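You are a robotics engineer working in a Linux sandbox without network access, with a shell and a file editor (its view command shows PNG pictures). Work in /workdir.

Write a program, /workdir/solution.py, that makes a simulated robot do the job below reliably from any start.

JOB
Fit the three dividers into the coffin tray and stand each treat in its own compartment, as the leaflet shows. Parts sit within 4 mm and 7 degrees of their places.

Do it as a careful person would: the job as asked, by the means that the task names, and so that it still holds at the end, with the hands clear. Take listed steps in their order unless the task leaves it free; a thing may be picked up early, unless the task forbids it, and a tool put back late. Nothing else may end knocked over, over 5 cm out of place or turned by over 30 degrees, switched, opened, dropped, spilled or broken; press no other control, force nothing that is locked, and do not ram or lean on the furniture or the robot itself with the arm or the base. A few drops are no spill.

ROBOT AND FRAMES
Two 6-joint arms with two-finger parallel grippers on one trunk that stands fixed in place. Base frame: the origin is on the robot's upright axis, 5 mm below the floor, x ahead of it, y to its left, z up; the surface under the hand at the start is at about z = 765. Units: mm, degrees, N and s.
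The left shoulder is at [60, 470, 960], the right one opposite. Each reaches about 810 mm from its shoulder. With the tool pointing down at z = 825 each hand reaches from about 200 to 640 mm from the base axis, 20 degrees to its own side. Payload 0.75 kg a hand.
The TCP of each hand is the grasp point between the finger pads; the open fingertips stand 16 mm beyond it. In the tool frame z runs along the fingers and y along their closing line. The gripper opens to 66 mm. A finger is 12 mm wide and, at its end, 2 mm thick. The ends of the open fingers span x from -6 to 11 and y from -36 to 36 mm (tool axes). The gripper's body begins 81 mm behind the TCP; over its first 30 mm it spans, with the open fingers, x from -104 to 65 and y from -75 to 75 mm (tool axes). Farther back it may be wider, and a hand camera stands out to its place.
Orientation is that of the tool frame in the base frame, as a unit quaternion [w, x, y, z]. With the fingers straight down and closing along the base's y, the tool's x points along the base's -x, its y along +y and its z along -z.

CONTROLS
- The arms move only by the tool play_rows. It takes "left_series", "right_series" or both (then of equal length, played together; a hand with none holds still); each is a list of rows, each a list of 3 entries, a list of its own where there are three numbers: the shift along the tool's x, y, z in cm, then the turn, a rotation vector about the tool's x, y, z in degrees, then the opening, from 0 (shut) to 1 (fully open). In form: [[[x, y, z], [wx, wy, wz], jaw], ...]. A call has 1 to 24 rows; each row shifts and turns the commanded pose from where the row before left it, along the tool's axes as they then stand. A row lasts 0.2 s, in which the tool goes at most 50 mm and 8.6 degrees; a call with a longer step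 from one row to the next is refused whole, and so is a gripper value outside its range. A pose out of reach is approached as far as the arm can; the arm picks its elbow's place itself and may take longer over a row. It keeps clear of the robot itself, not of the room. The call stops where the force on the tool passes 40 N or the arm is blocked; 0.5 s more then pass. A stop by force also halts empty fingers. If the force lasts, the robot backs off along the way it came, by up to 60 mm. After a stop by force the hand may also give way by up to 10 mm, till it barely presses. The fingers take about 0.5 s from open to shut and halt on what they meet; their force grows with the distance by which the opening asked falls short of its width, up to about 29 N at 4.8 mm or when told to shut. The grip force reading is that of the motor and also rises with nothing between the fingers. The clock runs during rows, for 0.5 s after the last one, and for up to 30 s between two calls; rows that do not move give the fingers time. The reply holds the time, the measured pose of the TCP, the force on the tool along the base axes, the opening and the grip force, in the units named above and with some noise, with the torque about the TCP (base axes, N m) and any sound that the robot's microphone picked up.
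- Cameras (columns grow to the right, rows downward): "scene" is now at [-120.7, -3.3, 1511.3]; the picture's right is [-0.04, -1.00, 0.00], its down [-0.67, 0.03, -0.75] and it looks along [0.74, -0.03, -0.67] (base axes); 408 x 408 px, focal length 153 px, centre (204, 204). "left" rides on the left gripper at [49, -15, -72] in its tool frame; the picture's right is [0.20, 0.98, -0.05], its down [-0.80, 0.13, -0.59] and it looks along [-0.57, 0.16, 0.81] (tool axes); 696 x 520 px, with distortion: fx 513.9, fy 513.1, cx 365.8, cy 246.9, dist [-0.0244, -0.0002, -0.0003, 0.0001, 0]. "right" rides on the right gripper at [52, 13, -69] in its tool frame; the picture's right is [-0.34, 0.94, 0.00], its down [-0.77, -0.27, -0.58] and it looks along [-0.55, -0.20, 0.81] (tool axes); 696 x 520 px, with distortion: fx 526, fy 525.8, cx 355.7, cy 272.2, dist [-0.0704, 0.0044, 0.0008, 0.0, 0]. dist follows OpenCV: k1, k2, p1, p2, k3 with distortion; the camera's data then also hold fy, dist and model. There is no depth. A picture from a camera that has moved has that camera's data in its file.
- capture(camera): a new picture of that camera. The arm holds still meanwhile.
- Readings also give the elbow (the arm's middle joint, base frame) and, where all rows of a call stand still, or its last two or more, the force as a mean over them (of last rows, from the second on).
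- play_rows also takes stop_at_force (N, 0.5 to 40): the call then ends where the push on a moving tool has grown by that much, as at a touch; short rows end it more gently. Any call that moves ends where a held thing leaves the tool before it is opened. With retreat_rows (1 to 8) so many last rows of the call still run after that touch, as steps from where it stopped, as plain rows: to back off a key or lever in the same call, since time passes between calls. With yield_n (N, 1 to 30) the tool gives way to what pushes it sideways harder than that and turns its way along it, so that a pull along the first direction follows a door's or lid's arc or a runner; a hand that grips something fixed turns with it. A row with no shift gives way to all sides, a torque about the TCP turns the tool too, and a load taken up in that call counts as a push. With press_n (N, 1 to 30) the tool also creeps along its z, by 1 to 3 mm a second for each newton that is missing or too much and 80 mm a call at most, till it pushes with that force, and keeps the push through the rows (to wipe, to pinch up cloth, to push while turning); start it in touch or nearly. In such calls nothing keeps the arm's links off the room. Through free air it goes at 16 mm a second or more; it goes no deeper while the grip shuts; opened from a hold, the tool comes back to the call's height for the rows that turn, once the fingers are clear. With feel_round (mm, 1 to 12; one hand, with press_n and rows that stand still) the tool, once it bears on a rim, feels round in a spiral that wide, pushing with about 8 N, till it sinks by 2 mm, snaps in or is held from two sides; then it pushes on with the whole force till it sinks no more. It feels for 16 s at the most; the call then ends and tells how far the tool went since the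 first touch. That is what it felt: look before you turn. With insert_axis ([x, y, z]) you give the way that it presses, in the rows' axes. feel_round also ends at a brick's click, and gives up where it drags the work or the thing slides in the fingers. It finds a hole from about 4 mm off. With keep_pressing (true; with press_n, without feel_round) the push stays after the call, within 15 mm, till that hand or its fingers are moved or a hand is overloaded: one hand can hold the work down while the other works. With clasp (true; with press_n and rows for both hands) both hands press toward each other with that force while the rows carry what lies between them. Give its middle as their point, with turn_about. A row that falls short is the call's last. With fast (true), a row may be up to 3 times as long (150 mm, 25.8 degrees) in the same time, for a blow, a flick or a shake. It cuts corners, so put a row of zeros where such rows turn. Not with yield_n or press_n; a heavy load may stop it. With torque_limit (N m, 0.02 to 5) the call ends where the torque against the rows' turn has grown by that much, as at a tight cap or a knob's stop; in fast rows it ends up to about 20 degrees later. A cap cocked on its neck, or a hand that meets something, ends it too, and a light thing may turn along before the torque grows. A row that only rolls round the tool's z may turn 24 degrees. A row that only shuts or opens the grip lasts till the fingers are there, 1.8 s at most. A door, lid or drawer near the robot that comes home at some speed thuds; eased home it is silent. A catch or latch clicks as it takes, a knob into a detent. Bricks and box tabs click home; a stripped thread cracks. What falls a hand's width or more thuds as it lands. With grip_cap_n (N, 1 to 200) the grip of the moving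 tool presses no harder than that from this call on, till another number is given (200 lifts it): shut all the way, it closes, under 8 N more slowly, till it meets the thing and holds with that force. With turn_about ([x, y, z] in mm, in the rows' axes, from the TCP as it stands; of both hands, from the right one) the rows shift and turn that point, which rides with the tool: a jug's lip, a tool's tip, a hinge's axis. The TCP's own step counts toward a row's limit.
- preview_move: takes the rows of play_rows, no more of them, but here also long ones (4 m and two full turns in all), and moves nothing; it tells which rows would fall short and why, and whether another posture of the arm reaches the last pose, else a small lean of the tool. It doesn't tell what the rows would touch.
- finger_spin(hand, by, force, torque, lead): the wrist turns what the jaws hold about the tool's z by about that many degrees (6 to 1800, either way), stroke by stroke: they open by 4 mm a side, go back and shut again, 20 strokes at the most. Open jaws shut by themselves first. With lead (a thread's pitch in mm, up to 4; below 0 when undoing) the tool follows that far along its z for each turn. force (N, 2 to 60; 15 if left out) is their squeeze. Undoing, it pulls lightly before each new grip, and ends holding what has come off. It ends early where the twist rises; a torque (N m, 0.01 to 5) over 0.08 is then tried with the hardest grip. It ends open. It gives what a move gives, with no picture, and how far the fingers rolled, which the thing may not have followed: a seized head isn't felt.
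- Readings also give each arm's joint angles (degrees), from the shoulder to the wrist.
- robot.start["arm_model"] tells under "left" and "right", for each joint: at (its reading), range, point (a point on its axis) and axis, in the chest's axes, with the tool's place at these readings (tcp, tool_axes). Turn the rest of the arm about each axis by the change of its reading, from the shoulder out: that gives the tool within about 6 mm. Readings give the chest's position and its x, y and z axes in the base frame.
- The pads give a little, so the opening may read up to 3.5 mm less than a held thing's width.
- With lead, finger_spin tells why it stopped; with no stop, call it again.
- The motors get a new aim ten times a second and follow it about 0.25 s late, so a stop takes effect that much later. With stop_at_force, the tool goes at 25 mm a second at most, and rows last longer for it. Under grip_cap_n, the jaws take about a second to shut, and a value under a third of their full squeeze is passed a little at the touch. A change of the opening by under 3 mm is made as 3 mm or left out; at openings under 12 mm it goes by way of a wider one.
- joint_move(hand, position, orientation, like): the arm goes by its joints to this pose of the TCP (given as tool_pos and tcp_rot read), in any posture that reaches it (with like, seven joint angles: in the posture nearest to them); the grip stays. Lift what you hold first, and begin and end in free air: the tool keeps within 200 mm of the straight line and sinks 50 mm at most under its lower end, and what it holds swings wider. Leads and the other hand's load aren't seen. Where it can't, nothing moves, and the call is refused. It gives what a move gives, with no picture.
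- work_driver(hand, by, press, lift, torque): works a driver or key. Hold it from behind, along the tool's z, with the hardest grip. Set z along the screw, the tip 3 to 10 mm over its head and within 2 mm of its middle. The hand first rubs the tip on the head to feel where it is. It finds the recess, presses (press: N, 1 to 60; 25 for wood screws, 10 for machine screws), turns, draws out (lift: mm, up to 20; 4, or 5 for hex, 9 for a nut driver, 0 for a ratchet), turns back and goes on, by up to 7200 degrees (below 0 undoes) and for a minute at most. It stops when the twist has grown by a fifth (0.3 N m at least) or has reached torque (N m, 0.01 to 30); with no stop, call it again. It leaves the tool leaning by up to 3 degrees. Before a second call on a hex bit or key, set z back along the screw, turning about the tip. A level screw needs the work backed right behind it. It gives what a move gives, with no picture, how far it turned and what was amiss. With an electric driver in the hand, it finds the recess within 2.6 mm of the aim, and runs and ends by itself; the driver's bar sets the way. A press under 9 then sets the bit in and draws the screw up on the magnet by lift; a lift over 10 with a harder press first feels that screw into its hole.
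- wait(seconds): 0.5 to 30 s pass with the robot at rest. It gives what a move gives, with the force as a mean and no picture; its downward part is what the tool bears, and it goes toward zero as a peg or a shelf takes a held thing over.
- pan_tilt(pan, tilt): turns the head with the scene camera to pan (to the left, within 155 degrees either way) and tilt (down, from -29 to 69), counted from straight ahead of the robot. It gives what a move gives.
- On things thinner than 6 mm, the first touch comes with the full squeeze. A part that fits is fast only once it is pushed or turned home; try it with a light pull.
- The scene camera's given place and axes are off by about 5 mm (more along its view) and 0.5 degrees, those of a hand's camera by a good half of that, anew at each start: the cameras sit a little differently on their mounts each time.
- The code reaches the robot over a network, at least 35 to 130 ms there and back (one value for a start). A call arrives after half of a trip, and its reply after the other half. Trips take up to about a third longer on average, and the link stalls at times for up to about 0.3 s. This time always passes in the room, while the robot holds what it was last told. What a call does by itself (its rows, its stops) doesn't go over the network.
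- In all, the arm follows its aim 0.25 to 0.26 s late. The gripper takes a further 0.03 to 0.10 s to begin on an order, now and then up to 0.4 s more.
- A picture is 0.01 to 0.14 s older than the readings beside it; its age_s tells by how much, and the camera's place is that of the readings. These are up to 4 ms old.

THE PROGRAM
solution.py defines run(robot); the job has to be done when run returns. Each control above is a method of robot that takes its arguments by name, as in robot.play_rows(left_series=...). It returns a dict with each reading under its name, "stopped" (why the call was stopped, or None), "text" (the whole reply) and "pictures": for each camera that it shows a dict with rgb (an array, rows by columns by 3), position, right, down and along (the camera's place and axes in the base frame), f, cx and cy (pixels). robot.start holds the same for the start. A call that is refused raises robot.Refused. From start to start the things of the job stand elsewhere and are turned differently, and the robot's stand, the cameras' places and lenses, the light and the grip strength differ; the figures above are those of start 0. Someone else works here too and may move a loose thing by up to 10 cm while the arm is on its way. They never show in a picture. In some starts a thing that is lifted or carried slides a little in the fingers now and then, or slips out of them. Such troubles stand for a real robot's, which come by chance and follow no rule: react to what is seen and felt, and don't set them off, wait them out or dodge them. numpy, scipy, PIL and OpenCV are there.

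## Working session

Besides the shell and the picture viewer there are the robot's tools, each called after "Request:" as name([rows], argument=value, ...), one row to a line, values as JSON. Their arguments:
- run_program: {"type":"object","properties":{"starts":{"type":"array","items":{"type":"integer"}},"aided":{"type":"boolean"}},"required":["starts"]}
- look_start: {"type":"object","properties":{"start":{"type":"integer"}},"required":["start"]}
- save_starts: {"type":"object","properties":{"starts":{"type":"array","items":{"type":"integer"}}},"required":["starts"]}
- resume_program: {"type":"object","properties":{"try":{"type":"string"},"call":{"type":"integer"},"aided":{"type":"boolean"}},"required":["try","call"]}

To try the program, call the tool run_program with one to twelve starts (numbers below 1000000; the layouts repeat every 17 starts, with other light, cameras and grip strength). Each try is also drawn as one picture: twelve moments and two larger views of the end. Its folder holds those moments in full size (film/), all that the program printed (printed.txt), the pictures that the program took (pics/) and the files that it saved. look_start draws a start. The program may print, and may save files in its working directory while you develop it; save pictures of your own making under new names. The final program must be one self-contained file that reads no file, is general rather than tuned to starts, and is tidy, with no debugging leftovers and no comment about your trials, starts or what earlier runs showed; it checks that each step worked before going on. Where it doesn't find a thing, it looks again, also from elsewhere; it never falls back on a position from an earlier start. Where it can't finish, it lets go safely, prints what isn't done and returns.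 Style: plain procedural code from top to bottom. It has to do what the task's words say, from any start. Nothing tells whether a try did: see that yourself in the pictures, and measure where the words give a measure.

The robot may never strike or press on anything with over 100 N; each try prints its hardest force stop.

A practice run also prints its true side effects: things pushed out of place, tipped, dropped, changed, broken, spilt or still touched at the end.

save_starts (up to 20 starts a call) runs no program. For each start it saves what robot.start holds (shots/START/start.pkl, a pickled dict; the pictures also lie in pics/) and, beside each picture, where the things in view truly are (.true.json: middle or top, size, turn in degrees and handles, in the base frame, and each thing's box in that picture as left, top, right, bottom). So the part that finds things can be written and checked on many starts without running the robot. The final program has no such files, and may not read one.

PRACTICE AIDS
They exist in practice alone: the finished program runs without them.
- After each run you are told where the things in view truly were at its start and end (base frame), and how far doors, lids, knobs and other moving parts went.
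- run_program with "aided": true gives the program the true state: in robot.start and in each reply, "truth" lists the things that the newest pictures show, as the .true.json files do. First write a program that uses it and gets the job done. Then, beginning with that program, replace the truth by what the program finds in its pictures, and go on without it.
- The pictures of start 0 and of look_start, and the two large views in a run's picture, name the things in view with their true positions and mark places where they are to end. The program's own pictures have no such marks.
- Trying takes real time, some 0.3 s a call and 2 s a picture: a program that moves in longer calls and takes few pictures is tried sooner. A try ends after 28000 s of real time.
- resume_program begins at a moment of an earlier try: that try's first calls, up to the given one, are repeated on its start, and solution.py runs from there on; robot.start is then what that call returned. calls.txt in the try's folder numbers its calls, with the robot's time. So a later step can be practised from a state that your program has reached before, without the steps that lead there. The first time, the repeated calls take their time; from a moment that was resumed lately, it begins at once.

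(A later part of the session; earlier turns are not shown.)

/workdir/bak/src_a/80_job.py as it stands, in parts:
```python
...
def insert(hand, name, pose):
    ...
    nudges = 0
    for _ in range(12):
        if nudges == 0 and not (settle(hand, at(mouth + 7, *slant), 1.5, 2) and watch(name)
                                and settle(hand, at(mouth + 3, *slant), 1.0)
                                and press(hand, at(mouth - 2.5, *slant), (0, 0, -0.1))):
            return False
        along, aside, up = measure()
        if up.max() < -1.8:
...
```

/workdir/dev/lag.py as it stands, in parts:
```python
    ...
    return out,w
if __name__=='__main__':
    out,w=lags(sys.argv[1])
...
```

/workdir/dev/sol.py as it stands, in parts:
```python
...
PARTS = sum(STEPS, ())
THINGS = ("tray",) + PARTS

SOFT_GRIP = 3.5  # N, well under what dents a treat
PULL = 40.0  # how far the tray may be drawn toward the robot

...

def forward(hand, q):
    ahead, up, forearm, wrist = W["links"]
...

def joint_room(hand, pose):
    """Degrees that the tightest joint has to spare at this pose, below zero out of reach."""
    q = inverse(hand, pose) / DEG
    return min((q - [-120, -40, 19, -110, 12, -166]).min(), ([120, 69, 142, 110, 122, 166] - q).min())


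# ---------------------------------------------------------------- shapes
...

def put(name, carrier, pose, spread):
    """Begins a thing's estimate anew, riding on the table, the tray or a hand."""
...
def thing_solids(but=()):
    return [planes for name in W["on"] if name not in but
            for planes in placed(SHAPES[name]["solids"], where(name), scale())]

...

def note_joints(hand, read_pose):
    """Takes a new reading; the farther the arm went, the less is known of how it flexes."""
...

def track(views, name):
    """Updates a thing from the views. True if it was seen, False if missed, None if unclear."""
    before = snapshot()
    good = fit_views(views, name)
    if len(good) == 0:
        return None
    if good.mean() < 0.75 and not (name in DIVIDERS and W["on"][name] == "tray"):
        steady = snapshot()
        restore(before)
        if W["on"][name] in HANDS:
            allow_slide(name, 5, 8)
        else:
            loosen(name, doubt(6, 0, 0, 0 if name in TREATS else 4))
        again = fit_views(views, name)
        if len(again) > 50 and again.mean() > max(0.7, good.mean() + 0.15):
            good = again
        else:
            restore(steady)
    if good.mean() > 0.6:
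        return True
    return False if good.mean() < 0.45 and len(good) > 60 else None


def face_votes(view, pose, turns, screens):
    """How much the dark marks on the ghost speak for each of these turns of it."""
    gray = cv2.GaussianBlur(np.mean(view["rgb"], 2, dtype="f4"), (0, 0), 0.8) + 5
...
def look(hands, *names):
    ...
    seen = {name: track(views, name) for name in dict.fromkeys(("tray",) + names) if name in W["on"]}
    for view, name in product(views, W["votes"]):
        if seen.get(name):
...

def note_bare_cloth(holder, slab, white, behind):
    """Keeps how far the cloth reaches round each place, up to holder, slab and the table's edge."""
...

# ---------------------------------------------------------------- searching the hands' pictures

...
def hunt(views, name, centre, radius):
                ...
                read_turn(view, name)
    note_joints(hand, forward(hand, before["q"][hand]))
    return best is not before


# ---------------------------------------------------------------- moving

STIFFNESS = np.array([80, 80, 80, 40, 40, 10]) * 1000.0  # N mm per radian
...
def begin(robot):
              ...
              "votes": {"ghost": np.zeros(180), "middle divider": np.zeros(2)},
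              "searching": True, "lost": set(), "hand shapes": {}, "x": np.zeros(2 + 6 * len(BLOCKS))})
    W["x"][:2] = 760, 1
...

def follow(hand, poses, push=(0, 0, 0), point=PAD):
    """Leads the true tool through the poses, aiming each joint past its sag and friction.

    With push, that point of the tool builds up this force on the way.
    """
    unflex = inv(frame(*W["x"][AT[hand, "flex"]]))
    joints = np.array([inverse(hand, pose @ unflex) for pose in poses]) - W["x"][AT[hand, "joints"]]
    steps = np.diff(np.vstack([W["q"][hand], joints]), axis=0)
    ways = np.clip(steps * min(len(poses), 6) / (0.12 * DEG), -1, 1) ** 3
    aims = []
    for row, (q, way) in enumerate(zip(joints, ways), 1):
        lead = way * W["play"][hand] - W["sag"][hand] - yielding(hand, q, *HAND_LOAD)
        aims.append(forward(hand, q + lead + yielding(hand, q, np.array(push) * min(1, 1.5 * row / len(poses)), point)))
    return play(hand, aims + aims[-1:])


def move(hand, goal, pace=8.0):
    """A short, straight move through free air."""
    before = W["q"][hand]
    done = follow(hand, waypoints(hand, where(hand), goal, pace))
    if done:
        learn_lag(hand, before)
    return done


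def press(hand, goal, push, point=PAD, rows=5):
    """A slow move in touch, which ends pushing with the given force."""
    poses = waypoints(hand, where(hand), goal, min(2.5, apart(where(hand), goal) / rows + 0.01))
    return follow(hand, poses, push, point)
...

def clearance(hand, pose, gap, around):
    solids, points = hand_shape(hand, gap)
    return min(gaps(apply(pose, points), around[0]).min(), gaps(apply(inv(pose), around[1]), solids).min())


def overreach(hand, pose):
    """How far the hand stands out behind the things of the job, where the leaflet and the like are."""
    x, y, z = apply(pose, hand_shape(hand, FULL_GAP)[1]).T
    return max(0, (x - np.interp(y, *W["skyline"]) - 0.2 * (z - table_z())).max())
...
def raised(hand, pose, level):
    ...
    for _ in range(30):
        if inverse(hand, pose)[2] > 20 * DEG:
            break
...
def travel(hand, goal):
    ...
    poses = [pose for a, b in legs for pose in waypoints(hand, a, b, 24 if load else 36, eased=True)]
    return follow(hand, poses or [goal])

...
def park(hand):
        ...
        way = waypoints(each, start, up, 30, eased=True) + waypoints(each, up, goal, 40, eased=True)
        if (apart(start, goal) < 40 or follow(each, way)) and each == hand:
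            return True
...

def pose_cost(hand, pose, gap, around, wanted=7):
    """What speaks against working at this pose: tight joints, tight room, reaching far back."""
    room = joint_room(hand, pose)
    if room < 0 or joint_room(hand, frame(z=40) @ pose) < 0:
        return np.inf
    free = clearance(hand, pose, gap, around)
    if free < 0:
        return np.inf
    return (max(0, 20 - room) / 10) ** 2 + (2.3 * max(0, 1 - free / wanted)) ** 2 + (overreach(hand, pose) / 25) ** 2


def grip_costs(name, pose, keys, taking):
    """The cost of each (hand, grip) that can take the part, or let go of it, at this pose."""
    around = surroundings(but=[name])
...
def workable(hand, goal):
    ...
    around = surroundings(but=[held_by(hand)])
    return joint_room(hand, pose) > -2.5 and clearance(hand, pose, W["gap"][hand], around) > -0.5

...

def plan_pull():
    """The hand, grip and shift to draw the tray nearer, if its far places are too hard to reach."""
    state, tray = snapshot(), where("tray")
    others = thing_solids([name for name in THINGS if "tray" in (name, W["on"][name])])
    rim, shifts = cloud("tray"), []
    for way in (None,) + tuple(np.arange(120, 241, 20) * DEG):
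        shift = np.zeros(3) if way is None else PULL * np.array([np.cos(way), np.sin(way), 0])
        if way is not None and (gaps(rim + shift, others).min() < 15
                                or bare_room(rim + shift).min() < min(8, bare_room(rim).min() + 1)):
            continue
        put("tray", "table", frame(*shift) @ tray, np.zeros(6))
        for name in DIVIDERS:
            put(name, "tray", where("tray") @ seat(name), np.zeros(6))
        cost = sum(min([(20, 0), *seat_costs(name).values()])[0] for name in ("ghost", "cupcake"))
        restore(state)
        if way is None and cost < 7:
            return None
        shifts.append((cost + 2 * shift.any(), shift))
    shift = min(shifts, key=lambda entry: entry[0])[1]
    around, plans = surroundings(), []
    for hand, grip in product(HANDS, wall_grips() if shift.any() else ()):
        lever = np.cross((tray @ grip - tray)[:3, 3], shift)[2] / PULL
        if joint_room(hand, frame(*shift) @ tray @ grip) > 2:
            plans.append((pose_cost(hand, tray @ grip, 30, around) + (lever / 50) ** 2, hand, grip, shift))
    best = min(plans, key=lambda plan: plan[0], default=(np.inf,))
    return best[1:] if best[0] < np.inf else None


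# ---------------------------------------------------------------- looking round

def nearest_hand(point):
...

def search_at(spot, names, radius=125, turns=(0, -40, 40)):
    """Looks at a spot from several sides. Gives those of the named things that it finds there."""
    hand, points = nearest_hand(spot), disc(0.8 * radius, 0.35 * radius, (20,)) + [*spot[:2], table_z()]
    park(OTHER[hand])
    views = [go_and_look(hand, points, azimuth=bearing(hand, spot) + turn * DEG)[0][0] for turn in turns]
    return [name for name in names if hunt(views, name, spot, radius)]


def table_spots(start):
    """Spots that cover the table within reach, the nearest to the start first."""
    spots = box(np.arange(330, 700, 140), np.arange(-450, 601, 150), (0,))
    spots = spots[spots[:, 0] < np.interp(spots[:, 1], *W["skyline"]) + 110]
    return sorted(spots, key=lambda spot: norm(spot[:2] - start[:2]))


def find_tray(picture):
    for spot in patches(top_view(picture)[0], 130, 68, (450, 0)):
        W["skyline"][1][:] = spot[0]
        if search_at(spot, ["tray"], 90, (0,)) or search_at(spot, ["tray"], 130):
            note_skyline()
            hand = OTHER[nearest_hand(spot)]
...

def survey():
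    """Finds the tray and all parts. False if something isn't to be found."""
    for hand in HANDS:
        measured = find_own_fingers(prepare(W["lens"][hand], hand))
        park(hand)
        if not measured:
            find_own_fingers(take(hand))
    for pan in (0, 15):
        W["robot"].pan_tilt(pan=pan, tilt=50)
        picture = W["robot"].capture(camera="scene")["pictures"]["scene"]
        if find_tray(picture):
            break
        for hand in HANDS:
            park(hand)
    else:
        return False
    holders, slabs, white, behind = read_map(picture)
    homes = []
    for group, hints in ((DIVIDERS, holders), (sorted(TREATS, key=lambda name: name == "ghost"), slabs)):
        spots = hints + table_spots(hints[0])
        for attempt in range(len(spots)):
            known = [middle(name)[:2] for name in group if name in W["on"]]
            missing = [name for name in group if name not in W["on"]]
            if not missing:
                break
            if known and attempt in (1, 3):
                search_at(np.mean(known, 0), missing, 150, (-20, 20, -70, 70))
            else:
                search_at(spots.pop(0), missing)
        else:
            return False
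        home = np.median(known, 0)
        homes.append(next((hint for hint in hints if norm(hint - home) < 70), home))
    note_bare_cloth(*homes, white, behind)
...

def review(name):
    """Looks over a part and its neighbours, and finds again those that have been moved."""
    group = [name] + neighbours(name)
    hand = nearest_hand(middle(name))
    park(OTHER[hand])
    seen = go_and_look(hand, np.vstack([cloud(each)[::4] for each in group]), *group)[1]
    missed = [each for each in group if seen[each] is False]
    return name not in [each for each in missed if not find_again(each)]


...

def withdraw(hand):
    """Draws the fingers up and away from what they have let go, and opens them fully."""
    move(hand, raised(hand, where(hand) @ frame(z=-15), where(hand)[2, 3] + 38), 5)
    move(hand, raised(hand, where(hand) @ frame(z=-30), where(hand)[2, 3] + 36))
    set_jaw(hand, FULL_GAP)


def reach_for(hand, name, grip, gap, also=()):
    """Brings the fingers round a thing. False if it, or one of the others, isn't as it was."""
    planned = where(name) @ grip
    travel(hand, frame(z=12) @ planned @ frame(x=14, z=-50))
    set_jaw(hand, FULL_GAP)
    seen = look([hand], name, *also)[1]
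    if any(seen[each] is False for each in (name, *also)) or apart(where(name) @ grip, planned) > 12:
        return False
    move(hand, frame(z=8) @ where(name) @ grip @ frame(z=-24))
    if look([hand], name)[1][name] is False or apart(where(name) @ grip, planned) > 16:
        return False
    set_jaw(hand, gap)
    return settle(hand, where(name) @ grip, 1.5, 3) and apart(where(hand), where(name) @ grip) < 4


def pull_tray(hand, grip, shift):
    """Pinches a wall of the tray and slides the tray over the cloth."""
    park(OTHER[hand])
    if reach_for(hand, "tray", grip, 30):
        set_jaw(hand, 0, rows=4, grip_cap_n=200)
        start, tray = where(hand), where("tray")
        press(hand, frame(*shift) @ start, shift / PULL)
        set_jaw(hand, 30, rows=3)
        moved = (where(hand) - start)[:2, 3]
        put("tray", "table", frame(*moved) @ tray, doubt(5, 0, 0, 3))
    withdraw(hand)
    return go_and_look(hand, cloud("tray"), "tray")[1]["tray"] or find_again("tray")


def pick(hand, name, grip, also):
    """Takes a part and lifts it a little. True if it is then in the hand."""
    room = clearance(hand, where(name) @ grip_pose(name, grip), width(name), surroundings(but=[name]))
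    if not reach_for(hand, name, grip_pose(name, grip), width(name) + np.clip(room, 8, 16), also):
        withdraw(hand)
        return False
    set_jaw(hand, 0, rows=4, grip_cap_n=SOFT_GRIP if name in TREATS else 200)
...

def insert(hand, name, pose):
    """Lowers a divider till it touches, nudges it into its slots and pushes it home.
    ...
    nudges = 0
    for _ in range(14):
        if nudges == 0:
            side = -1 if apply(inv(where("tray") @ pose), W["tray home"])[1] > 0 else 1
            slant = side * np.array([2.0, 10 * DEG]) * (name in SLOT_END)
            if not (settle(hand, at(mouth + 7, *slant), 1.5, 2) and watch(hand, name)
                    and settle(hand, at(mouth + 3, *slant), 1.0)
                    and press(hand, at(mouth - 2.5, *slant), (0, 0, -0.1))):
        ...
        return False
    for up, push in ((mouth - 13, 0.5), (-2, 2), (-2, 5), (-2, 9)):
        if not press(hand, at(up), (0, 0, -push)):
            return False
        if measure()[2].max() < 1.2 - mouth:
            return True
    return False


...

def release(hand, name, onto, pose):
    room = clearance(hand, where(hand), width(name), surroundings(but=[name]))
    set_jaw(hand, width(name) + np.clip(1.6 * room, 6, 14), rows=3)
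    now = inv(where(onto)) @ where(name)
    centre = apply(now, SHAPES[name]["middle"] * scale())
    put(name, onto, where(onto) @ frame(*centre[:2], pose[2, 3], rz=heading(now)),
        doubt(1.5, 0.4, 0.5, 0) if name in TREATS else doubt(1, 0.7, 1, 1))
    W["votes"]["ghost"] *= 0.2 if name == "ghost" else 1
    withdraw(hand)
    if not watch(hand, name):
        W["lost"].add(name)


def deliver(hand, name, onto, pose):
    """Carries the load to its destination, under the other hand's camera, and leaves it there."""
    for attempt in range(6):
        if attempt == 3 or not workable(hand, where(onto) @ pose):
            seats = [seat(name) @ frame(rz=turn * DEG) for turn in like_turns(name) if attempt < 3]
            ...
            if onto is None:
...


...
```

View /workdir/v/a.png

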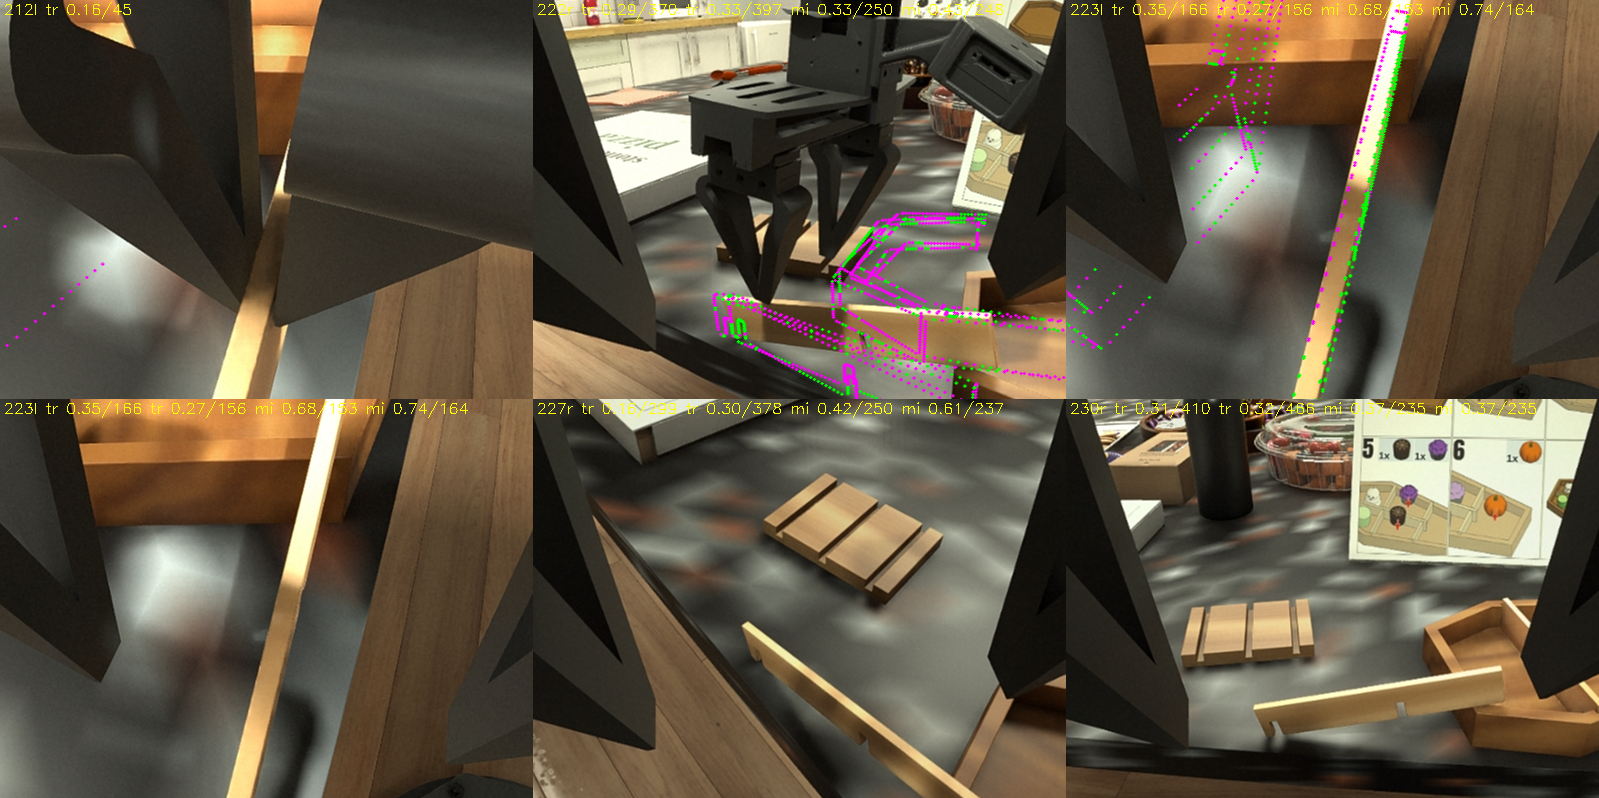

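```bash
cd /workdir && cat > dev/moved.py <<'EOF'
# moved.py run [min]: when things other than the load truly moved
import sys;sys.path.insert(0,'/workdir/dev')
from tools import *
run=sys.argv[1];start,L,w,T=load(run);m=float(sys.argv[2]) if len(sys.argv)>2 else 6;last={}
for l in L:
    for x in l[3].get('truth',[]) or []:
        n=x['name'];c=np.array(x['centre'])
        if l[1]!='capture': continue
        if n not in last: last[n]=(c,l[0],x['tilt'])
        held=[TN[k] for k,v in l[4]['on'].items() if v in HANDS]
        if n in held: last.pop(n);continue
        if norm(c-last[n][0])>m or abs(x['tilt']-last[n][2])>8:
            if n=='coffin tray' or l[4]['on'].get({v:k for k,v in TN.items()}.get(n))!='tray' or x['tilt']>8: print('%d-%d'%(last[n][1],l[0]),n,c-last[n][0],'at',c,'tilt',x['tilt'])
            last[n]=(c,l[0],x['tilt'])
        else: last[n]=(last[n][0],l[0],last[n][2])
EOF
python3 dev/moved.py 013_start49 | head -8;  python3 dev/cmp.py 013_start49 sho 150 195 | cut -c1-100; python3 dev/calls.py 013_start49 168 196 | cut -c1-130
```

```text
154 l ri ri true [-0.4  1.4 39.2] 0 est [-0.3  1.  40.3] 0 tray [471.0, -127.0]
155 r ri ri true [-0.4  1.4 39.2] 0 est [-0.7  1.  40.1] 0 tray [471.0, -127.0]
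158 l ri ri true [-0.4  1.4 30.2] 10 est [-0.3  0.9 30.7] 10 tray [471.0, -127.0]
159 r ri ri true [-0.4  1.4 30.2] 10 est [-0.2  1.1 30.8] 10 tray [471.0, -127.0]
165 l ri ri true [-0.4  1.4 24.2] 10 est [-0.3  1.7 24.6] 10 tray [471.0, -127.0]
166 r ri ri true [-0.4  1.4 24.2] 10 est [-0.5  1.8 24.6] 10 tray [471.0, -127.0]
168 l ri ri true [ 0.6  2.4 22.2] 9 est [ 1.8  4.6 22.8] 10 tray [472.0, -125.0]
169 r ri ri true [ 0.6  2.4 22.2] 9 est [ 0.7  2.4 22.5] 10 tray [472.0, -125.0]
171 l ri ri true [-0.4  2.4 19.2] 9 est [-0.3  4.1 19.7] 10 tray [472.0, -123.0]
172 r ri ri true [-0.4  2.4 19.2] 9 est [-0.7  2.3 20. ] 10 tray [472.0, -123.0]
175 l ri ri true [-1.5 -0.5  8.2] 1 est [-2.  -0.2  8.8] 0 tray [472.0, -123.0]
176 r ri ri true [-1.5 -0.5  8.2] 1 est [-0.9 -0.2  8.7] 0 tray [472.0, -123.0]
178 l ri ri true [-1.5 -0.5 -0.8] 0 est [-1.6 -0.7  0.1] 0 tray [471.0, -123.0]
179 r ri tr true [-1.5 -0.5 -0.8] 0 est [-2.1 -1.4  0. ] 0 tray [471.0, -123.0]
184 l tr tr true [-1.5 -0.5 -0.8] 0 est [-2.1 -1.4  0. ] 0 tray [471.0, -123.0]
185 r tr tr true [-1.5 -0.5 -0.8] 0 est [-1.   0.1  0.1] 0 tray [471.0, -123.0]
189 l tr tr true [-1.5 -0.5 -0.8] 0 est [-1.   0.2  0. ] 0 tray [471.0, -123.0]
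192 l tr tr true [-1.5 -0.5 -0.8] 0 est [-1.   0.2  0. ] 0 tray [471.0, -123.0]
194 l tr tr true [-1.5 -0.5 -0.8] 0 est [-1.   0.2  0. ] 0 tray [471.0, -123.0]
168 capture l | 169 capture r | 170 r 10 jaw 0 gap 4.0 [ 463. -160.  821.] q [ 41.  44.  69. -10.  72.  40.] F [-4. -7.  5.] 
171 capture l | 172 capture r | 173 r 24 jaw 0 gap 4.0 [ 461. -165.  810.] q [38. 40. 77. -3. 63. 35.] F [ 6.  4. -2.] 
174 r 4 jaw 0 gap 4.0 [ 461. -166.  809.] q [38. 40. 79. -2. 61. 34.] F [ 5.  4. -2.] 
175 capture l | 176 capture r | 177 r 6 jaw 0 gap 4.0 [ 460. -166.  800.] q [38. 41. 79. -2. 60. 34.] F [-2. -2. 12.] 
178 capture l | 179 capture r | 180 r 3 jaw 19 gap 19.0 [ 459. -168.  791.] q [38. 42. 79. -2. 59. 34.] F [-0. -0.  2.] 
181 r 9 jaw 19 gap 19.0 [ 457. -169.  829.] q [38. 38. 79. -2. 64. 34.] F [ 0.  0. -2.] 
182 r 6 jaw 19 gap 19.0 [ 456. -170.  865.] q [38. 34. 77. -2. 69. 34.] F [ 0. -0. -2.] 
183 r 2 jaw 66 gap 66.0 [ 457. -170.  865.] q [38. 34. 77. -2. 69. 34.] F [ 0. -0. -3.] 
184 capture l | 185 capture r | 186 r 17 jaw 66 gap 66.0 [ 265. -474.  998.] q [  1. -28. 129.  -2.  80.  -1.] F [2. 1. 1.] 
187 l 10 jaw 66 gap 66.0 [439. 163. 889.] q [-33.  22.  97. -20.  47.  49.] F [ 3. -2. -0.] 
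188 l 2 jaw 66 gap 66.0 [439. 163. 889.] q [-33.  22.  97. -20.  47.  49.] F [ 2. -3.  0.] 
189 capture l | 190 l 19 jaw 66 gap 66.0 [440.  93. 864.] q [-45.  40.  67.   1.  70. -55.] F [-5.  5.  1.] 
191 l 2 jaw 66 gap 66.0 [441.  93. 864.] q [-45.  40.  67.   1.  70. -55.] F [-5.  6. -1.] 
192 capture l | 193 l 6 jaw 66 gap 66.0 [457.  98. 836.] q [-44.  44.  66.   1.  67. -54.] F [-6.  5. -0.] 
194 capture l | 195 l 2 jaw 21 gap 21.0 [458.  98. 836.] q [-44.  44.  66.   1.  68. -54.] F [-6.  6.  1.] 
196 l 7 jaw 21 gap 21.0 [459.  96. 801.] q [-44.  47.  66.   1.  64. -54.] F [-5.  4.  1.] Traceback (most recent call last):
  File "/workdir/dev/moved.py", line 9, in <module>
    if n not in last: last[n]=(c,l[0],x['tilt'])
                                      ~^^^^^^^^
KeyError: 'tilt'
```

```bash
cd /workdir && sed -i "s/x\['tilt'\]/x.get('tilt',0)/g" dev/moved.py; python3 dev/moved.py 013_start49 | head -8; python3 dev/calls.py 013_start49 197 206 | cut -c1-130; cat > /tmp/t.py <<'EOF'
import sys;sys.path.insert(0,'/workdir/dev')
from lag import *
np.set_printoptions(precision=0)
out,w=lags('013_start49')
for o in out:
    if 199<=o['n']<=204 and o['h']=='right':
        for q in o['path'][::3]: print(o['n'],q/DEG,forward(o['h'],q)[:3,3],(forward(o['h'],q)[:3,2]*100))
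EOF
python3 /tmp/t.py
```

```text
194-205 coffin tray [-48. -91.   0.] at [ 424. -216.  777.] tilt 0
194-205 meringue ghost [ -7. -56.   0.] at [ 472. -381.  793.] tilt 0
194-205 lime marshmallow [  1. -73.   0.] at [ 347. -447.  786.] tilt 0
194-205 mini cupcake [ -8. -69.   0.] at [ 371. -375.  792.] tilt 0
194-205 cobweb brownie [  0. -65.   0.] at [ 406. -434.  783.] tilt 0
194-205 pumpkin cake [  3. -57.   0.] at [ 471. -455.  788.] tilt 0
194-205 white serving slab [ -2. -63.   0.] at [ 423. -425.  763.] tilt 0
197 l 2 jaw 21 gap 21.0 [460.  96. 801.] q [-44.  47.  66.   1.  64. -54.] F [-6.  6.  1.] 
198 l 2 jaw 21 gap 21.0 [459.  96. 800.] q [-44.  48.  66.   1.  64. -54.] F [-6.  5.  1.] 
199 l 4 jaw 0 gap 4.0 [459.  96. 800.] q [-44.  48.  66.   1.  64. -54.] F [-6.  5.  0.] 
200 l 5 jaw 0 gap 4.0 [460.  95. 825.] q [-44.  46.  64.   1.  67. -54.] F [ 3. -4. -2.] 
201 l 24 jaw 0 gap 4.0 [377.  27. 856.] q [-53.  43.  64.  -3.  71.  10.] F [-4.  9.  1.] 
202 l 14 jaw 0 gap 4.0 [343.  -7. 842.] q [-57.  45.  63.  -6.  68.  33.] F [0. 1. 2.] 
203 r 18 jaw 66 gap 66.0 [ 185. -116.  938.] q [ 80.  -5. 126. -31.  38.  56.] F [-0.  1.  1.] 
204 r 2 jaw 66 gap 66.0 [ 185. -116.  938.] q [ 80.  -5. 126. -31.  38.  56.] F [ 0. -0.  2.] 
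205 capture r | 206 capture l | 
203 [ -0. -29. 128.  -2.  80.  -2.] [ 267. -476. 1005.] [   1.   -3. -100.]
203 [  8. -27. 128.  -5.  76.   4.] [ 283. -454. 1002.] [   7.   -7. -100.]
203 [ 26. -22. 126. -11.  68.  16.] [ 313. -386.  991.] [ 20.  -9. -97.]
203 [ 48. -16. 125. -18.  56.  31.] [ 308. -275.  979.] [ 37.   1. -93.]
203 [ 69. -11. 126. -25.  46.  45.] [ 242. -173.  964.] [ 42.  22. -88.]
203 [ 79.  -7. 124. -29.  41.  53.] [ 192. -114.  961.] [ 39.  35. -85.]
203 [ 80.  -6. 126. -31.  38.  55.] [ 189. -117.  943.] [ 39.  35. -86.]
204 [ 80.  -6. 126. -31.  38.  55.] [ 189. -117.  943.] [ 39.  35. -86.]
```

```bash
cd /workdir; cp -r src bak/src_013; cat > /tmp/e1.py <<'EOF'
import sys;sys.path.insert(0,'/workdir/dev')
from ed import *
# --- joint limits
func('10','joint_room','''
def joint_room(hand, pose):
    """Degrees that the tightest joint has to spare at this pose, below zero out of reach."""
    q = inverse(hand, pose) - W["x"][AT[hand, "joints"]]
    return min((q - LIMITS[0]).min(), (LIMITS[1] - q).min()) / DEG
''')
sub('10','''def forward(hand, q):''','''# The range in which each joint works well: not stretched out, not folded against the body.
LIMITS = np.array([[-120, -40, 26, -110, 12, -166], [120, 69, 142, 110, 122, 166]]) * DEG


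def forward(hand, q):''')
# --- motion
func('60','follow','''
def follow(hand, poses, push=(0, 0, 0), point=PAD):
    """Leads the true tool through the poses, aiming each joint past its sag and friction.

    With push, that point of the tool builds up this force on the way.
    """
    unflex = inv(frame(*W["x"][AT[hand, "flex"]]))
    joints = np.array([inverse(hand, pose @ unflex) for pose in poses]) - W["x"][AT[hand, "joints"]]
    steps = np.diff(np.vstack([W["q"][hand], joints]), axis=0)
    ways = np.clip(steps * min(len(poses), 6) / (0.12 * DEG), -1, 1) ** 3
    aims = []
    for row, (q, way) in enumerate(zip(joints, ways), 1):
        aim = q + way * W["play"][hand] - W["sag"][hand] - yielding(hand, q, *HAND_LOAD)
        aim += yielding(hand, q, np.array(push) * min(1, 1.5 * row / len(poses)), point)
        aim[1:3] = min(aim[1], 71 * DEG), max(aim[2], 19 * DEG)
        aims.append(forward(hand, aim))
    return play(hand, aims + aims[-1:])


def glide(hand, poses):
    """A move that ends in free air. A wide miss there shows that the noted command is off."""
    if not follow(hand, poses):
        return False
    if apart(where(hand), poses[-1]) < 12 or joint_room(hand, poses[-1]) < -2:
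        return True
    W["aim"][hand] = where(hand) @ inv(poses[-1]) @ W["aim"][hand]
    return move(hand, poses[-1])
''')
sub('65','''        if inverse(hand, pose)[2] > 20 * DEG:''','''        if inverse(hand, pose)[2] > LIMITS[0, 2]:''')
sub('65','return follow(hand, poses or [goal])','return glide(hand, poses or [goal])')
sub('65','or follow(each, way))','or glide(each, way))')
func('65','clearance','''
def clearance(hand, pose, gap, around):
    """The room round the hand, less an allowance for tilt that grows with the way from the fingertips."""
    solids, skin = hand_shape(hand, gap)
    near = apply(inv(pose), around[1])
    room = np.r_[gaps(apply(pose, skin), around[0]), gaps(near, solids)]
    return (room - 0.08 * np.clip(norm(np.vstack([skin, near]), axis=1) - 40, 0, 100)).min()
''')
func('70','pose_cost','''
def pose_cost(hand, pose, gap, around, wanted=7):
    """What speaks against working at a pose: tight joints or room, reaching far back, a mishap there."""
    room = joint_room(hand, pose)
    if room < 0 or joint_room(hand, frame(z=40) @ pose) < -5:
        return np.inf
    free = clearance(hand, pose, gap, around)
    if free < 0:
        return np.inf
    lacks = (20 - room) / 10, (8 - room) / 4, 2.3 * (1 - free / wanted), overreach(hand, pose) / 25
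    return (sum(max(0, lack) ** 2 for lack in lacks)
            + sum(2 * np.exp(-(apart(pose, other) / 30) ** 2) for other in W["mishaps"][hand]))
''')
sub('70','joint_room(hand, pose) > -2.5 and','joint_room(hand, pose) > -1.5 and')
sub('60','''"searching": True, "lost": set(),''','''"mishaps": {hand: [] for hand in HANDS}, "searching": True, "lost": set(),''')
# --- lost things
sub('40','''    for view, name in product(views, W["votes"]):''','''    W["lost"] |= {name for name in seen if seen[name] is False and W["on"][name] not in HANDS}
    W["lost"] -= {name for name in seen if seen[name]}
    for view, name in product(views, W["votes"]):''')
sub('30','''    return [planes for name in W["on"] if name not in but
''','''    return [planes for name in W["on"] if name not in but
''')
EOF
python3 /tmp/e1.py && ./build.sh hooks trace && cat > dev/t_plan.py <<'EOF'
# offline plan of the whole job from the state after the survey
import sys;sys.path.insert(0,'/workdir/dev')
from tools import *
R=['012_start%d'%i for i in range(34,40)]+['013_start%d'%i for i in range(40,51)]
def after_survey(i):
    start,L,w,T=load(R[i]);s=[l[4] for l in L if l[4] and not l[4]['searching']][0]
    W.update({k:s[k] for k in ('x','P','q','on','base','skyline')});W['searching']=False;W['tray home']=middle('tray');W['tray was']=middle('tray')
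if __name__=='__main__':
  for i in map(int,sys.argv[1:]):
    after_survey(i);o=[];p=plan_pull()
    if p: put('tray','table',frame(*p[2])@where('tray'),np.zeros(6));o.append('PULL')
    for n in PARTS:
        s=n[:2]
        for k in range(3):
            p=plan_move(n)
            if p is None: s+=' NONE';put(n,'tray',where('tray')@seat(n),np.zeros(6));break
            put(n,p[3],where(p[3])@p[4],np.zeros(6))
            if p[3]=='tray': s+='%.1f/%d'%(p[0],joint_room(p[1],where(n)@grip_pose(n,p[2])));break
            s+='*'
        o.append(s)
    print(i,' '.join(o),flush=True)
EOF
cat dev/par.sh; bash dev/par.sh dev/t_plan.py
```

```text
export OMP_NUM_THREADS=1 OPENBLAS_NUM_THREADS=1; cd /workdir; (python3 $1 0 1 2 3 4 5 6 7 8 > /tmp/a.txt 2>&1 &  python3 $1 9 10 11 12 13 14 15 16 > /tmp/b.txt 2>&1; wait); cat /tmp/a.txt /tmp/b.txt
0 lo0.1/31 sh0.2/18 mi0.1/24 gh*0.0/30 ma2.5/17 cu3.0/10 br0.5/16 pu0.1/19
1 lo0.1/21 sh0.1/26 mi0.1/21 gh4.6/13 ma1.8/15 cu0.6/20 br*0.2/27 pu*0.5/32
2 lo4.2/7 sh0.7/15 mi*2.3/12 gh1.6/10 ma0.5/16 cu*2.6/7 br*0.5/16 pu*0.4/16
3 lo4.7/5 sh*0.8/29 mi*1.0/15 gh0.6/19 ma0.6/16 cu0.0/18 br0.0/24 pu0.0/33
4 PULL lo*1.0/14 sh*0.2/20 mi*1.4/12 gh4.6/9 ma2.5/13 cu1.0/15 br0.2/17 pu0.0/19
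5 lo0.3/19 sh0.1/19 mi1.7/7 gh1.0/11 ma0.5/17 cu*0.5/16 br*0.0/19 pu3.4/19
6 lo1.6/22 sh1.5/13 mi*1.4/13 gh*0.9/16 ma*0.2/19 cu5.4/6 br1.6/11 pu0.0/21
7 lo0.3/17 sh*0.5/15 mi1.3/11 gh*0.2/19 ma3.9/8 cu2.7/8 br0.7/14 pu0.1/20
8 lo0.9/13 sh*0.1/19 mi3.7/6 gh*0.4/17 ma3.3/13 cu1.1/12 br0.1/17 pu0.0/20
9 lo1.0/15 sh*0.1/25 mi*0.2/17 gh3.7/9 ma1.7/15 cu0.1/19 br0.0/20 pu0.5/20
10 lo0.1/22 sh0.7/15 mi0.1/18 gh*0.0/19 ma2.9/9 cu*0.2/17 br3.1/11 pu0.6/18
11 lo4.4/5 sh0.1/22 mi0.4/17 gh0.0/25 ma0.1/33 cu0.1/20 br0.0/22 pu0.4/17
12 PULL lo0.7/16 sh3.4/7 mi*2.6/10 gh*0.9/16 ma*0.3/19 cu*3.4/5 br2.9/8 pu0.2/18
13 lo0.9/13 sh*1.1/14 mi1.2/14 gh*0.2/19 ma*0.1/17 cu10.1/4 br1.1/14 pu1.0/14
14 PULL lo2.8/8 sh*0.3/17 mi*1.9/11 gh*1.1/13 ma2.6/14 cu2.0/10 br0.4/19 pu0.2/20
15 lo2.8/26 sh*0.1/27 mi*0.2/18 gh0.7/13 ma0.4/16 cu0.0/18 br0.0/25 pu0.0/26
16 lo0.7/16 sh*1.0/12 mi*1.7/12 gh*0.9/14 ma*0.5/19 cu5.1/6 br1.3/10 pu0.1/20
```

```bash
cd /workdir && cat > /tmp/e1.py <<'EOF'
import sys;sys.path.insert(0,'/workdir/dev')
from ed import *
sub('00','''THINGS = ("tray",) + PARTS
''','''THINGS = ("tray",) + PARTS
SEARCH_ORDER = sorted(THINGS, key=lambda name: name == "ghost")  # white on white is hardest to see
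''')
func('40','track','''
def track(views, name):
    """Updates a thing from the views. True if it was seen, False if missed, None if unclear."""
    before, held = snapshot(), W["on"][name] in HANDS
    good = fit_views(views, name)
    if len(good) == 0:
        return None
    for enough, leeway in ((0.75, 1), (0.5 * held, 3)):
        if good.mean() >= enough or (name in DIVIDERS and W["on"][name] == "tray"):
            break
        steady = snapshot()
        restore(before)
        if held:
            allow_slide(name, 5 * leeway, 8 * leeway)
        else:
            loosen(name, doubt(6, 0, 0, 4 * (name not in TREATS)) if upright(name) else doubt(5, 5, 5, 5))
        again = fit_views(views, name)
        if len(again) > 50 and again.mean() > max(0.7, good.mean() + 0.15):
            good = again
        else:
            restore(steady)
    if good.mean() > 0.6:
        return True
    return False if good.mean() < 0.45 and len(good) > 60 else None
''')
sub('30','''def put(name''','''def upright(name):
    return tilt(where(name)) < 20 * DEG


def put(name''')
# --- map
func('50','note_bare_cloth','''
def note_bare_cloth(picture, leeway):
    """Keeps how far the cloth reaches round each place, up to holder, slab and the table's edge."""
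    holders, slabs, white, behind = read_map(picture)
    W["stores"] = [next((hint for hint in hints if norm(hint - last) < leeway), last)
                   for hints, last in zip((holders, slabs), W["stores"])]
    from_holder, from_slab = (norm(MAP - store, axis=2) for store in W["stores"])
    on_slab = (cv2.medianBlur(white, 5) > 0.7 * np.percentile(white[from_slab < 60], 70)) & (from_slab < 150)
    bare = ~on_slab & (from_holder > 75) & (behind > 10)
    W["bare"] = cv2.distanceTransform(bare.astype("u1"), cv2.DIST_L2, 5) * MAP_STEP
''')
# --- search
func('75','search_at','''
def search_at(spot, names, radius=125, turns=(0, -40, 40)):
    """Looks at a spot from several sides. Gives those of the named things that it finds there."""
    hand, points = nearest_hand(spot), disc(0.8 * radius, 0.35 * radius, (20,)) + [*spot[:2], table_z()]
    park(OTHER[hand])
    views = [go_and_look(hand, points, azimuth=bearing(hand, spot) + turn * DEG)[0][0] for turn in turns]
    return [name for name in names if (name == "tray" or "tray" not in W["lost"]) and hunt(views, name, spot, radius)]


def search_round(spot, names):
    return search_at(spot, names, 155, (-20, 20, -70, 70))


def overview(pan=0):
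    """A picture of the table from the scene camera, with the hands out of the way."""
    for hand in HANDS:
        park(hand)
    W["robot"].pan_tilt(pan=pan, tilt=50)
    return W["robot"].capture(camera="scene")["pictures"]["scene"]
''')
func('75','survey','''
def survey():
    """Finds the tray and all parts. False if something isn't to be found."""
    for hand in HANDS:
        if not find_own_fingers(prepare(W["lens"][hand], hand)):
            park(hand)
            find_own_fingers(take(hand))
    for pan in (0, 15, -15):
        picture = overview(pan)
        if find_tray(picture):
            break
    else:
        return False
    for group, hints in zip((DIVIDERS, TREATS), read_map(picture)):
        spots = hints + table_spots(hints[0])
        for attempt in range(len(spots)):
            known = [middle(name)[:2] for name in group if name in W["on"]]
            missing = [name for name in SEARCH_ORDER if name in group and name not in W["on"]]
            if not missing:
                break
            if known and attempt in (1, 3):
                search_round(np.mean(known, 0), missing)
            else:
                search_at(spots.pop(0), missing)
        else:
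            return False
        W["stores"].append(np.median(known, 0))
    W["tray homes"].append(middle("tray"))
    note_bare_cloth(picture, 70)
    note_skyline()
    W["searching"] = False
    return True
''')
func('75','find_again','''
def recover(needed="tray"):
    """Searches for what was missed, near where it was. True if the tray and the needed part are known.

    For these two the search goes on all over the table.
    """
    searches, tray = dict.fromkeys(SEARCH_ORDER, 0), middle("tray")
    while due := [name for name in searches if name in W["lost"]
                  and searches[name] < (25 if name in ("tray", needed) else 1)]:
        last, count = middle(due[0]), searches[due[0]]
        spots = [last, last] + table_spots(last)
        W["searching"] = True
        (search_round if count == 1 else search_at)(spots[count % len(spots)], due)
        W["searching"] = False
        searches[due[0]] += 1
    if norm(middle("tray") - tray) > 25:
        W["tray homes"].append(middle("tray"))
        W["reach checked"] = False
    if any(searches.values()):
        note_bare_cloth(overview(), 130)
        note_skyline()
    return not W["lost"] & {"tray", needed}
''')
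func('75','review','''
def review(name):
    """Looks over a part and its neighbours, and finds again what has been moved."""
    if not W["lost"] & {"tray", name}:
        group, hand = [name] + neighbours(name), nearest_hand(middle(name))
        park(OTHER[hand])
        go_and_look(hand, np.vstack([cloud(each)[::4] for each in group]), *group)
    return recover(name)
''')
func('70','plan_pull','''
def plan_pull():
    """The hand, grip and shift to draw the tray nearer, if its far places are too hard to reach."""
    state, tray, rim = snapshot(), where("tray"), cloud("tray")
    others = thing_solids([name for name in THINGS if "tray" in (name, W["on"][name])])
    far = [name for name in ("ghost", "cupcake", "pumpkin") if W["on"][name] != "tray"]
    goals = [home + PULL * np.array([np.cos(way), np.sin(way), 0])
             for home in W["tray homes"] for way in np.arange(120, 241, 20) * DEG]
    costs = []
    for shift in [np.zeros(3)] + [(goal - middle("tray")) * [1, 1, 0] for goal in goals]:
        swept = np.vstack([rim + shift / 2, rim + shift])
        if costs and (gaps(swept, others).min() < 15 or np.mean(bare_room(rim + shift) < 8) > np.mean(bare_room(rim) < 8)):
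            continue
        put("tray", "table", frame(*shift) @ tray, np.zeros(6))
        for name in DIVIDERS:
            put(name, "tray", where("tray") @ seat(name), np.zeros(6))
        cost = sum(min([(30, 0), *seat_costs(name).values()])[0] for name in far)
        restore(state)
        if not costs and cost < 7:
            return None
        costs.append((cost + (norm(shift) / 30) ** 2, shift))
    shift = min(costs, key=lambda entry: entry[0])[1]
    around, plans = surroundings(), []
    for hand, grip in product(HANDS, wall_grips() if shift.any() else ()):
        lever = np.cross((tray @ grip - tray)[:3, 3], shift)[2] / norm(shift)
        if joint_room(hand, frame(*shift) @ tray @ grip) > 2:
            plans.append((pose_cost(hand, tray @ grip, 30, around) + (lever / 50) ** 2, hand, grip, shift))
    best = min(plans, key=lambda plan: plan[0], default=(np.inf,))
    return best[1:] if best[0] < np.inf else None
''')
sub('60','''"searching": True, "lost": set(),''','''"stores": [], "tray homes": [], "reach checked": False,
              "searching": True, "lost": set(),''')
sub('55','''    note_joints(hand, forward(hand, before["q"][hand]))
    return best is not before''','''    note_joints(hand, forward(hand, before["q"][hand]))
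    if best is not before:
        W["lost"].discard(name)
        if name in PARTS and over_tray(middle(name)[None]):
            put(name, "tray", where(name), doubt(1.5, 1.5, 2, 2 * (name in DIVIDERS)))
    return best is not before''')
sub('30','''def note_joints''','''def over_tray(points):
    """Whether any of the points lies within the tray's outline."""
    return gaps(apply(inv(where("tray")), points) * [1, 1, 0] / scale() + [0, 0, 3], SHAPES["tray"]["solids"]).min() < 0


def note_joints''')
# --- job
func('80','withdraw','''
def withdraw(hand):
    """Draws the fingers up and away from what they have let go, and opens them fully."""
    near = raised(hand, where(hand) @ frame(z=-15), where(hand)[2, 3] + 38)
    away = raised(hand, near @ frame(z=-30), near[2, 3] + 36)
    glide(hand, waypoints(hand, where(hand), near, 5) + waypoints(hand, near, away, 8))
    set_jaw(hand, FULL_GAP)
''')
func('80','reach_for','''
def reach_for(hand, name, grip, gap, also=()):
    """Brings the fingers round a thing. False if it, or one of the others, isn't as it was."""
    planned = where(name) @ grip
    travel(hand, frame(z=12) @ planned @ frame(x=14, z=-50))
    set_jaw(hand, FULL_GAP)
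    if False in look([hand], name, *also)[1].values() or apart(where(name) @ grip, planned) > 12:
        return False
    move(hand, frame(z=8) @ where(name) @ grip @ frame(z=-24))
    if look([hand], name)[1][name] is False or apart(where(name) @ grip, planned) > 16:
        return False
    set_jaw(hand, gap)
    return settle(hand, where(name) @ grip, 1.5, 3) and apart(where(hand), where(name) @ grip) < 4
''')
func('80','pull_tray','''
def pull_tray(hand, grip, shift):
    """Pinches a wall of the tray and slides the tray over the cloth. False if it found no hold."""
    park(OTHER[hand])
    reached = reach_for(hand, "tray", grip, 30)
    if reached:
        set_jaw(hand, 0, rows=4, grip_cap_n=200)
        start, tray = where(hand), where("tray")
        press(hand, frame(*shift) @ start, shift / norm(shift))
        let_go(hand, 30)
        put("tray", "table", frame(*(where(hand) - start)[:2, 3]) @ tray, doubt(5, 0, 0, 3))
    else:
        W["mishaps"][hand].append(where("tray") @ grip)
    withdraw(hand)
    go_and_look(hand, cloud("tray"), "tray")
    return reached
''')
sub('80','''def withdraw(hand):''','''def let_go(hand, gap):
    """Takes the push off, so that the hand stays where it is, and opens the fingers."""
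    follow(hand, [where(hand)] * 2)
    set_jaw(hand, gap, rows=3)


def withdraw(hand):''')
sub('80','''width(name) + np.clip(room, 8, 16), also):
''','''width(name) + np.clip(room, 8, 16), also):
        W["mishaps"][hand].append(where(name) @ grip_pose(name, grip))
''')
sub('80','''    for _ in range(14):
        if nudges == 0:
            side = -1 if apply(inv(where("tray") @ pose), W["tray home"])[1] > 0 else 1
            slant = side * np.array([2.0, 10 * DEG]) * (name in SLOT_END)
            if not (settle(hand, at(mouth + 7, *slant), 1.5, 2) and watch(hand, name)
                    and settle(hand, at(mouth + 3, *slant), 1.0)''','''    for _ in range(12):
        if nudges == 0:
            side = nudging_side(hand, where("tray") @ pose @ frame(z=mouth))
            slant = side * np.array([2.0, SLANT]) * (name in SLOT_END)
            if not (settle(hand, at(mouth + 7, *slant), 1.5, 2) and watch(hand, name)
                    and workable(hand, where("tray") @ pose @ frame(z=4)) and settle(hand, at(mouth + 3, *slant), 1.0)''')
sub('80','''    for up, push in ((mouth - 13, 0.5), (-2, 2), (-2, 5), (-2, 9)):
        if not press(hand, at(up), (0, 0, -push)):
            return False
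        if measure()[2].max() < 1.2 - mouth:
            return True
    return False
''','''    for up, push in ((mouth - 13, 0.5), (-2, 1.5), (-2, 3.5), (-2, 6)):
        pressed = press(hand, at(up), (0, 0, -push))
        height = measure()[2].max() + mouth
        if height < 1.2 or not (pressed and workable(hand, where("tray") @ pose)):
            break
    return height < 0.6 * mouth
''')
sub('80','''def insert(hand, name, pose):''','''def nudging_side(hand, goal):
    """The side from which nudges push the tray back home, unless the arm has too little room there."""
    home = min(W["tray homes"], key=lambda place: norm(place - middle("tray")))
    sides = (-1, 1) if (home - middle("tray")) @ goal[:3, 1] > 0 else (1, -1)
    return max(sides, key=lambda side: min(15, joint_room(hand, tool_for(hand, goal @ frame(rx=side * SLANT)))))


def insert(hand, name, pose):''')
sub('00','''PULL = 40.0''','''SLANT = 10 * DEG  # of a cross divider that feels for its slots
PULL = 40.0''')
func('80','release','''
def release(hand, name, onto, pose):
    """Lets go of the load, which is at about that pose, and looks whether it stays there."""
    now = inv(where(onto)) @ where(name)
    if name in DIVIDERS and onto == "tray":
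        spread = doubt(0.6, 0.7 + abs(now[2, 3] - pose[2, 3]), 1, 0.3)
    else:
        pose = frame(*apply(now, SHAPES[name]["middle"] * scale())[:2], pose[2, 3], rz=heading(now))
        spread = doubt(1.5, 0.4, 0.5, name in DIVIDERS)
    put(name, onto, where(onto) @ pose, spread)
    W["votes"]["ghost"] *= 0.2 if name == "ghost" else 1
    room = clearance(hand, where(hand), width(name), surroundings(but=[name]))
    let_go(hand, width(name) + np.clip(1.6 * room, 6, 14))
    withdraw(hand)
    if not watch(hand, name):
        W["lost"].add(name)
''')
func('80','deliver','''
def deliver(hand, name, onto, pose):
    """Carries the load to its destination, under the other hand's camera, and leaves it there."""
    for attempt in range(6):
        if attempt > 0 or not workable(hand, where(onto) @ pose):
            seats = [seat(name) @ frame(rz=turn * DEG) for turn in like_turns(name) if attempt < 3]
            onto, pose = other_destination(hand, name, seats)
            if onto is None:
                break
        goal = tool_for(hand, where(onto) @ pose)
        if travel(hand, raised(hand, goal, goal[2, 3] + 42)) and holding(hand):
            points = np.vstack([cloud(name), apply(where(onto) @ pose, SHAPES[name]["cloud"] * scale())])
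            go_to_view(OTHER[hand], points, [name], lean=20 * DEG)
            watch(hand, name)
            if "tray" not in W["lost"] and workable(hand, where(onto) @ pose):
                slotted = name in DIVIDERS and onto == "tray"
                if insert(hand, name, pose) if slotted else lower(hand, name, onto, pose):
                    return release(hand, name, onto, pose)
                W["mishaps"][hand].append(goal)
                move(hand, raised(hand, where(hand), goal[2, 3] + 42), 5)
        if not still_held(hand):
            return
        if "tray" in W["lost"] and not recover():
            break
    put_away(hand, name)
''')
func('80','put_away','''
def put_away(hand, name):
    """Lowers the load as it hangs till it rests on something, and lets go."""
    solids = surroundings(but=[name])[0]
    drop = next(drop for drop in range(0, 600, 2) if gaps(cloud(name) - [0, 0, drop], solids).min() < 0)
    press(hand, frame(z=-drop) @ where(hand), (0, 0, -0.4))
    release(hand, name, "table", inv(where("table")) @ where(name))
    W["lost"].add(name)
''')
func('80','bring','''
def bring(name):
    """Moves a part, by way of the table if need be, till it sits in its place."""
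    for attempt in range(10):
        if misfit(name) < 0.65 or not review(name) or misfit(name) < 0.65 + 0.035 * attempt:
            break
        pull = None if W["reach checked"] else plan_pull()
        W["reach checked"] = pull is None or pull_tray(*pull)
        if pull:
            continue
        plan = plan_move(name)
        if plan is None:
            break
        _, hand, grip, onto, pose = plan
        park(OTHER[hand])
        if pick(hand, name, grip, neighbours(name) if attempt < 2 else ()):
            deliver(hand, name, onto, pose)
    return misfit(name) < 1
''')
func('80','inspect','''
def inspect():
    """Looks over the tray with both hands and gives the parts that aren't in their places."""
    seen = {name: False for name in PARTS}
    for hand in HANDS:
        park(OTHER[hand])
        for name in PARTS:
            loosen(name, doubt(1, 0.3, 0.3, 0) if name in TREATS else doubt(0.2, 0.7, 0.3, 0))
        now = go_and_look(hand, cloud("tray"), *THINGS, lean=-10 * DEG)[1]
        seen = {name: seen[name] or now[name] for name in seen}
    W["lost"] = {name for name in PARTS if not seen[name]}
    return [name for name in PARTS if misfit(name) > 0.85]
''')
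func('80','do_job','''
def do_job():
    if not survey():
        return
    for step in STEPS:
        left_over = [name for name in step if not bring(name)]
        if not all(bring(name) for name in left_over):
            return
    for name in inspect():
        bring(name)
''')
t='/workdir/dev/trace.py'
sub(t,"""tracer('find_again',lambda r,n:'find %s %s'%(n[:3],r))""","""tracer('hunt',lambda r,v,n,*a:W['tray homes'] and (r or n in W['lost'] and norm(middle(n)[:2]-a[0][:2])<1) and 'hunt %s %s'%(n[:3],r and round(tilt(where(n))/DEG)))""")
sub(t,"if misfit(n)<.65 else","if misfit(n)<.65 or (o=='table' and n not in W['lost']) else")
sub('/workdir/dev/t_plan.py',"W['tray home']=middle('tray');W['tray was']=middle('tray')","W['tray homes']=[middle('tray')]")
sub('/workdir/dev/hooks.py',"            s.n+=1\n","            s.n+=1\n            assert s.n<1200,'too long'\n")
EOF
python3 /tmp/e1.py && ./build.sh hooks trace && OMP_NUM_THREADS=1 python3 dev/t_plan.py 4 6 13 16
```

```text
4 PULL lo*1.0/14 sh*0.2/20 mi*1.4/12 gh4.6/9 ma2.5/13 cu1.0/15 br0.2/17 pu0.0/19
6 lo1.6/22 sh1.5/13 mi*1.4/13 gh*0.9/16 ma*0.2/19 cu5.4/6 br1.6/11 pu0.0/21
13 lo0.9/13 sh*1.1/14 mi1.2/14 gh*0.2/19 ma*0.1/17 cu10.1/4 br1.1/14 pu1.0/14
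16 lo0.7/16 sh*1.0/12 mi*1.7/12 gh*0.9/14 ma*0.5/19 cu5.1/6 br1.3/10 pu0.1/20
```

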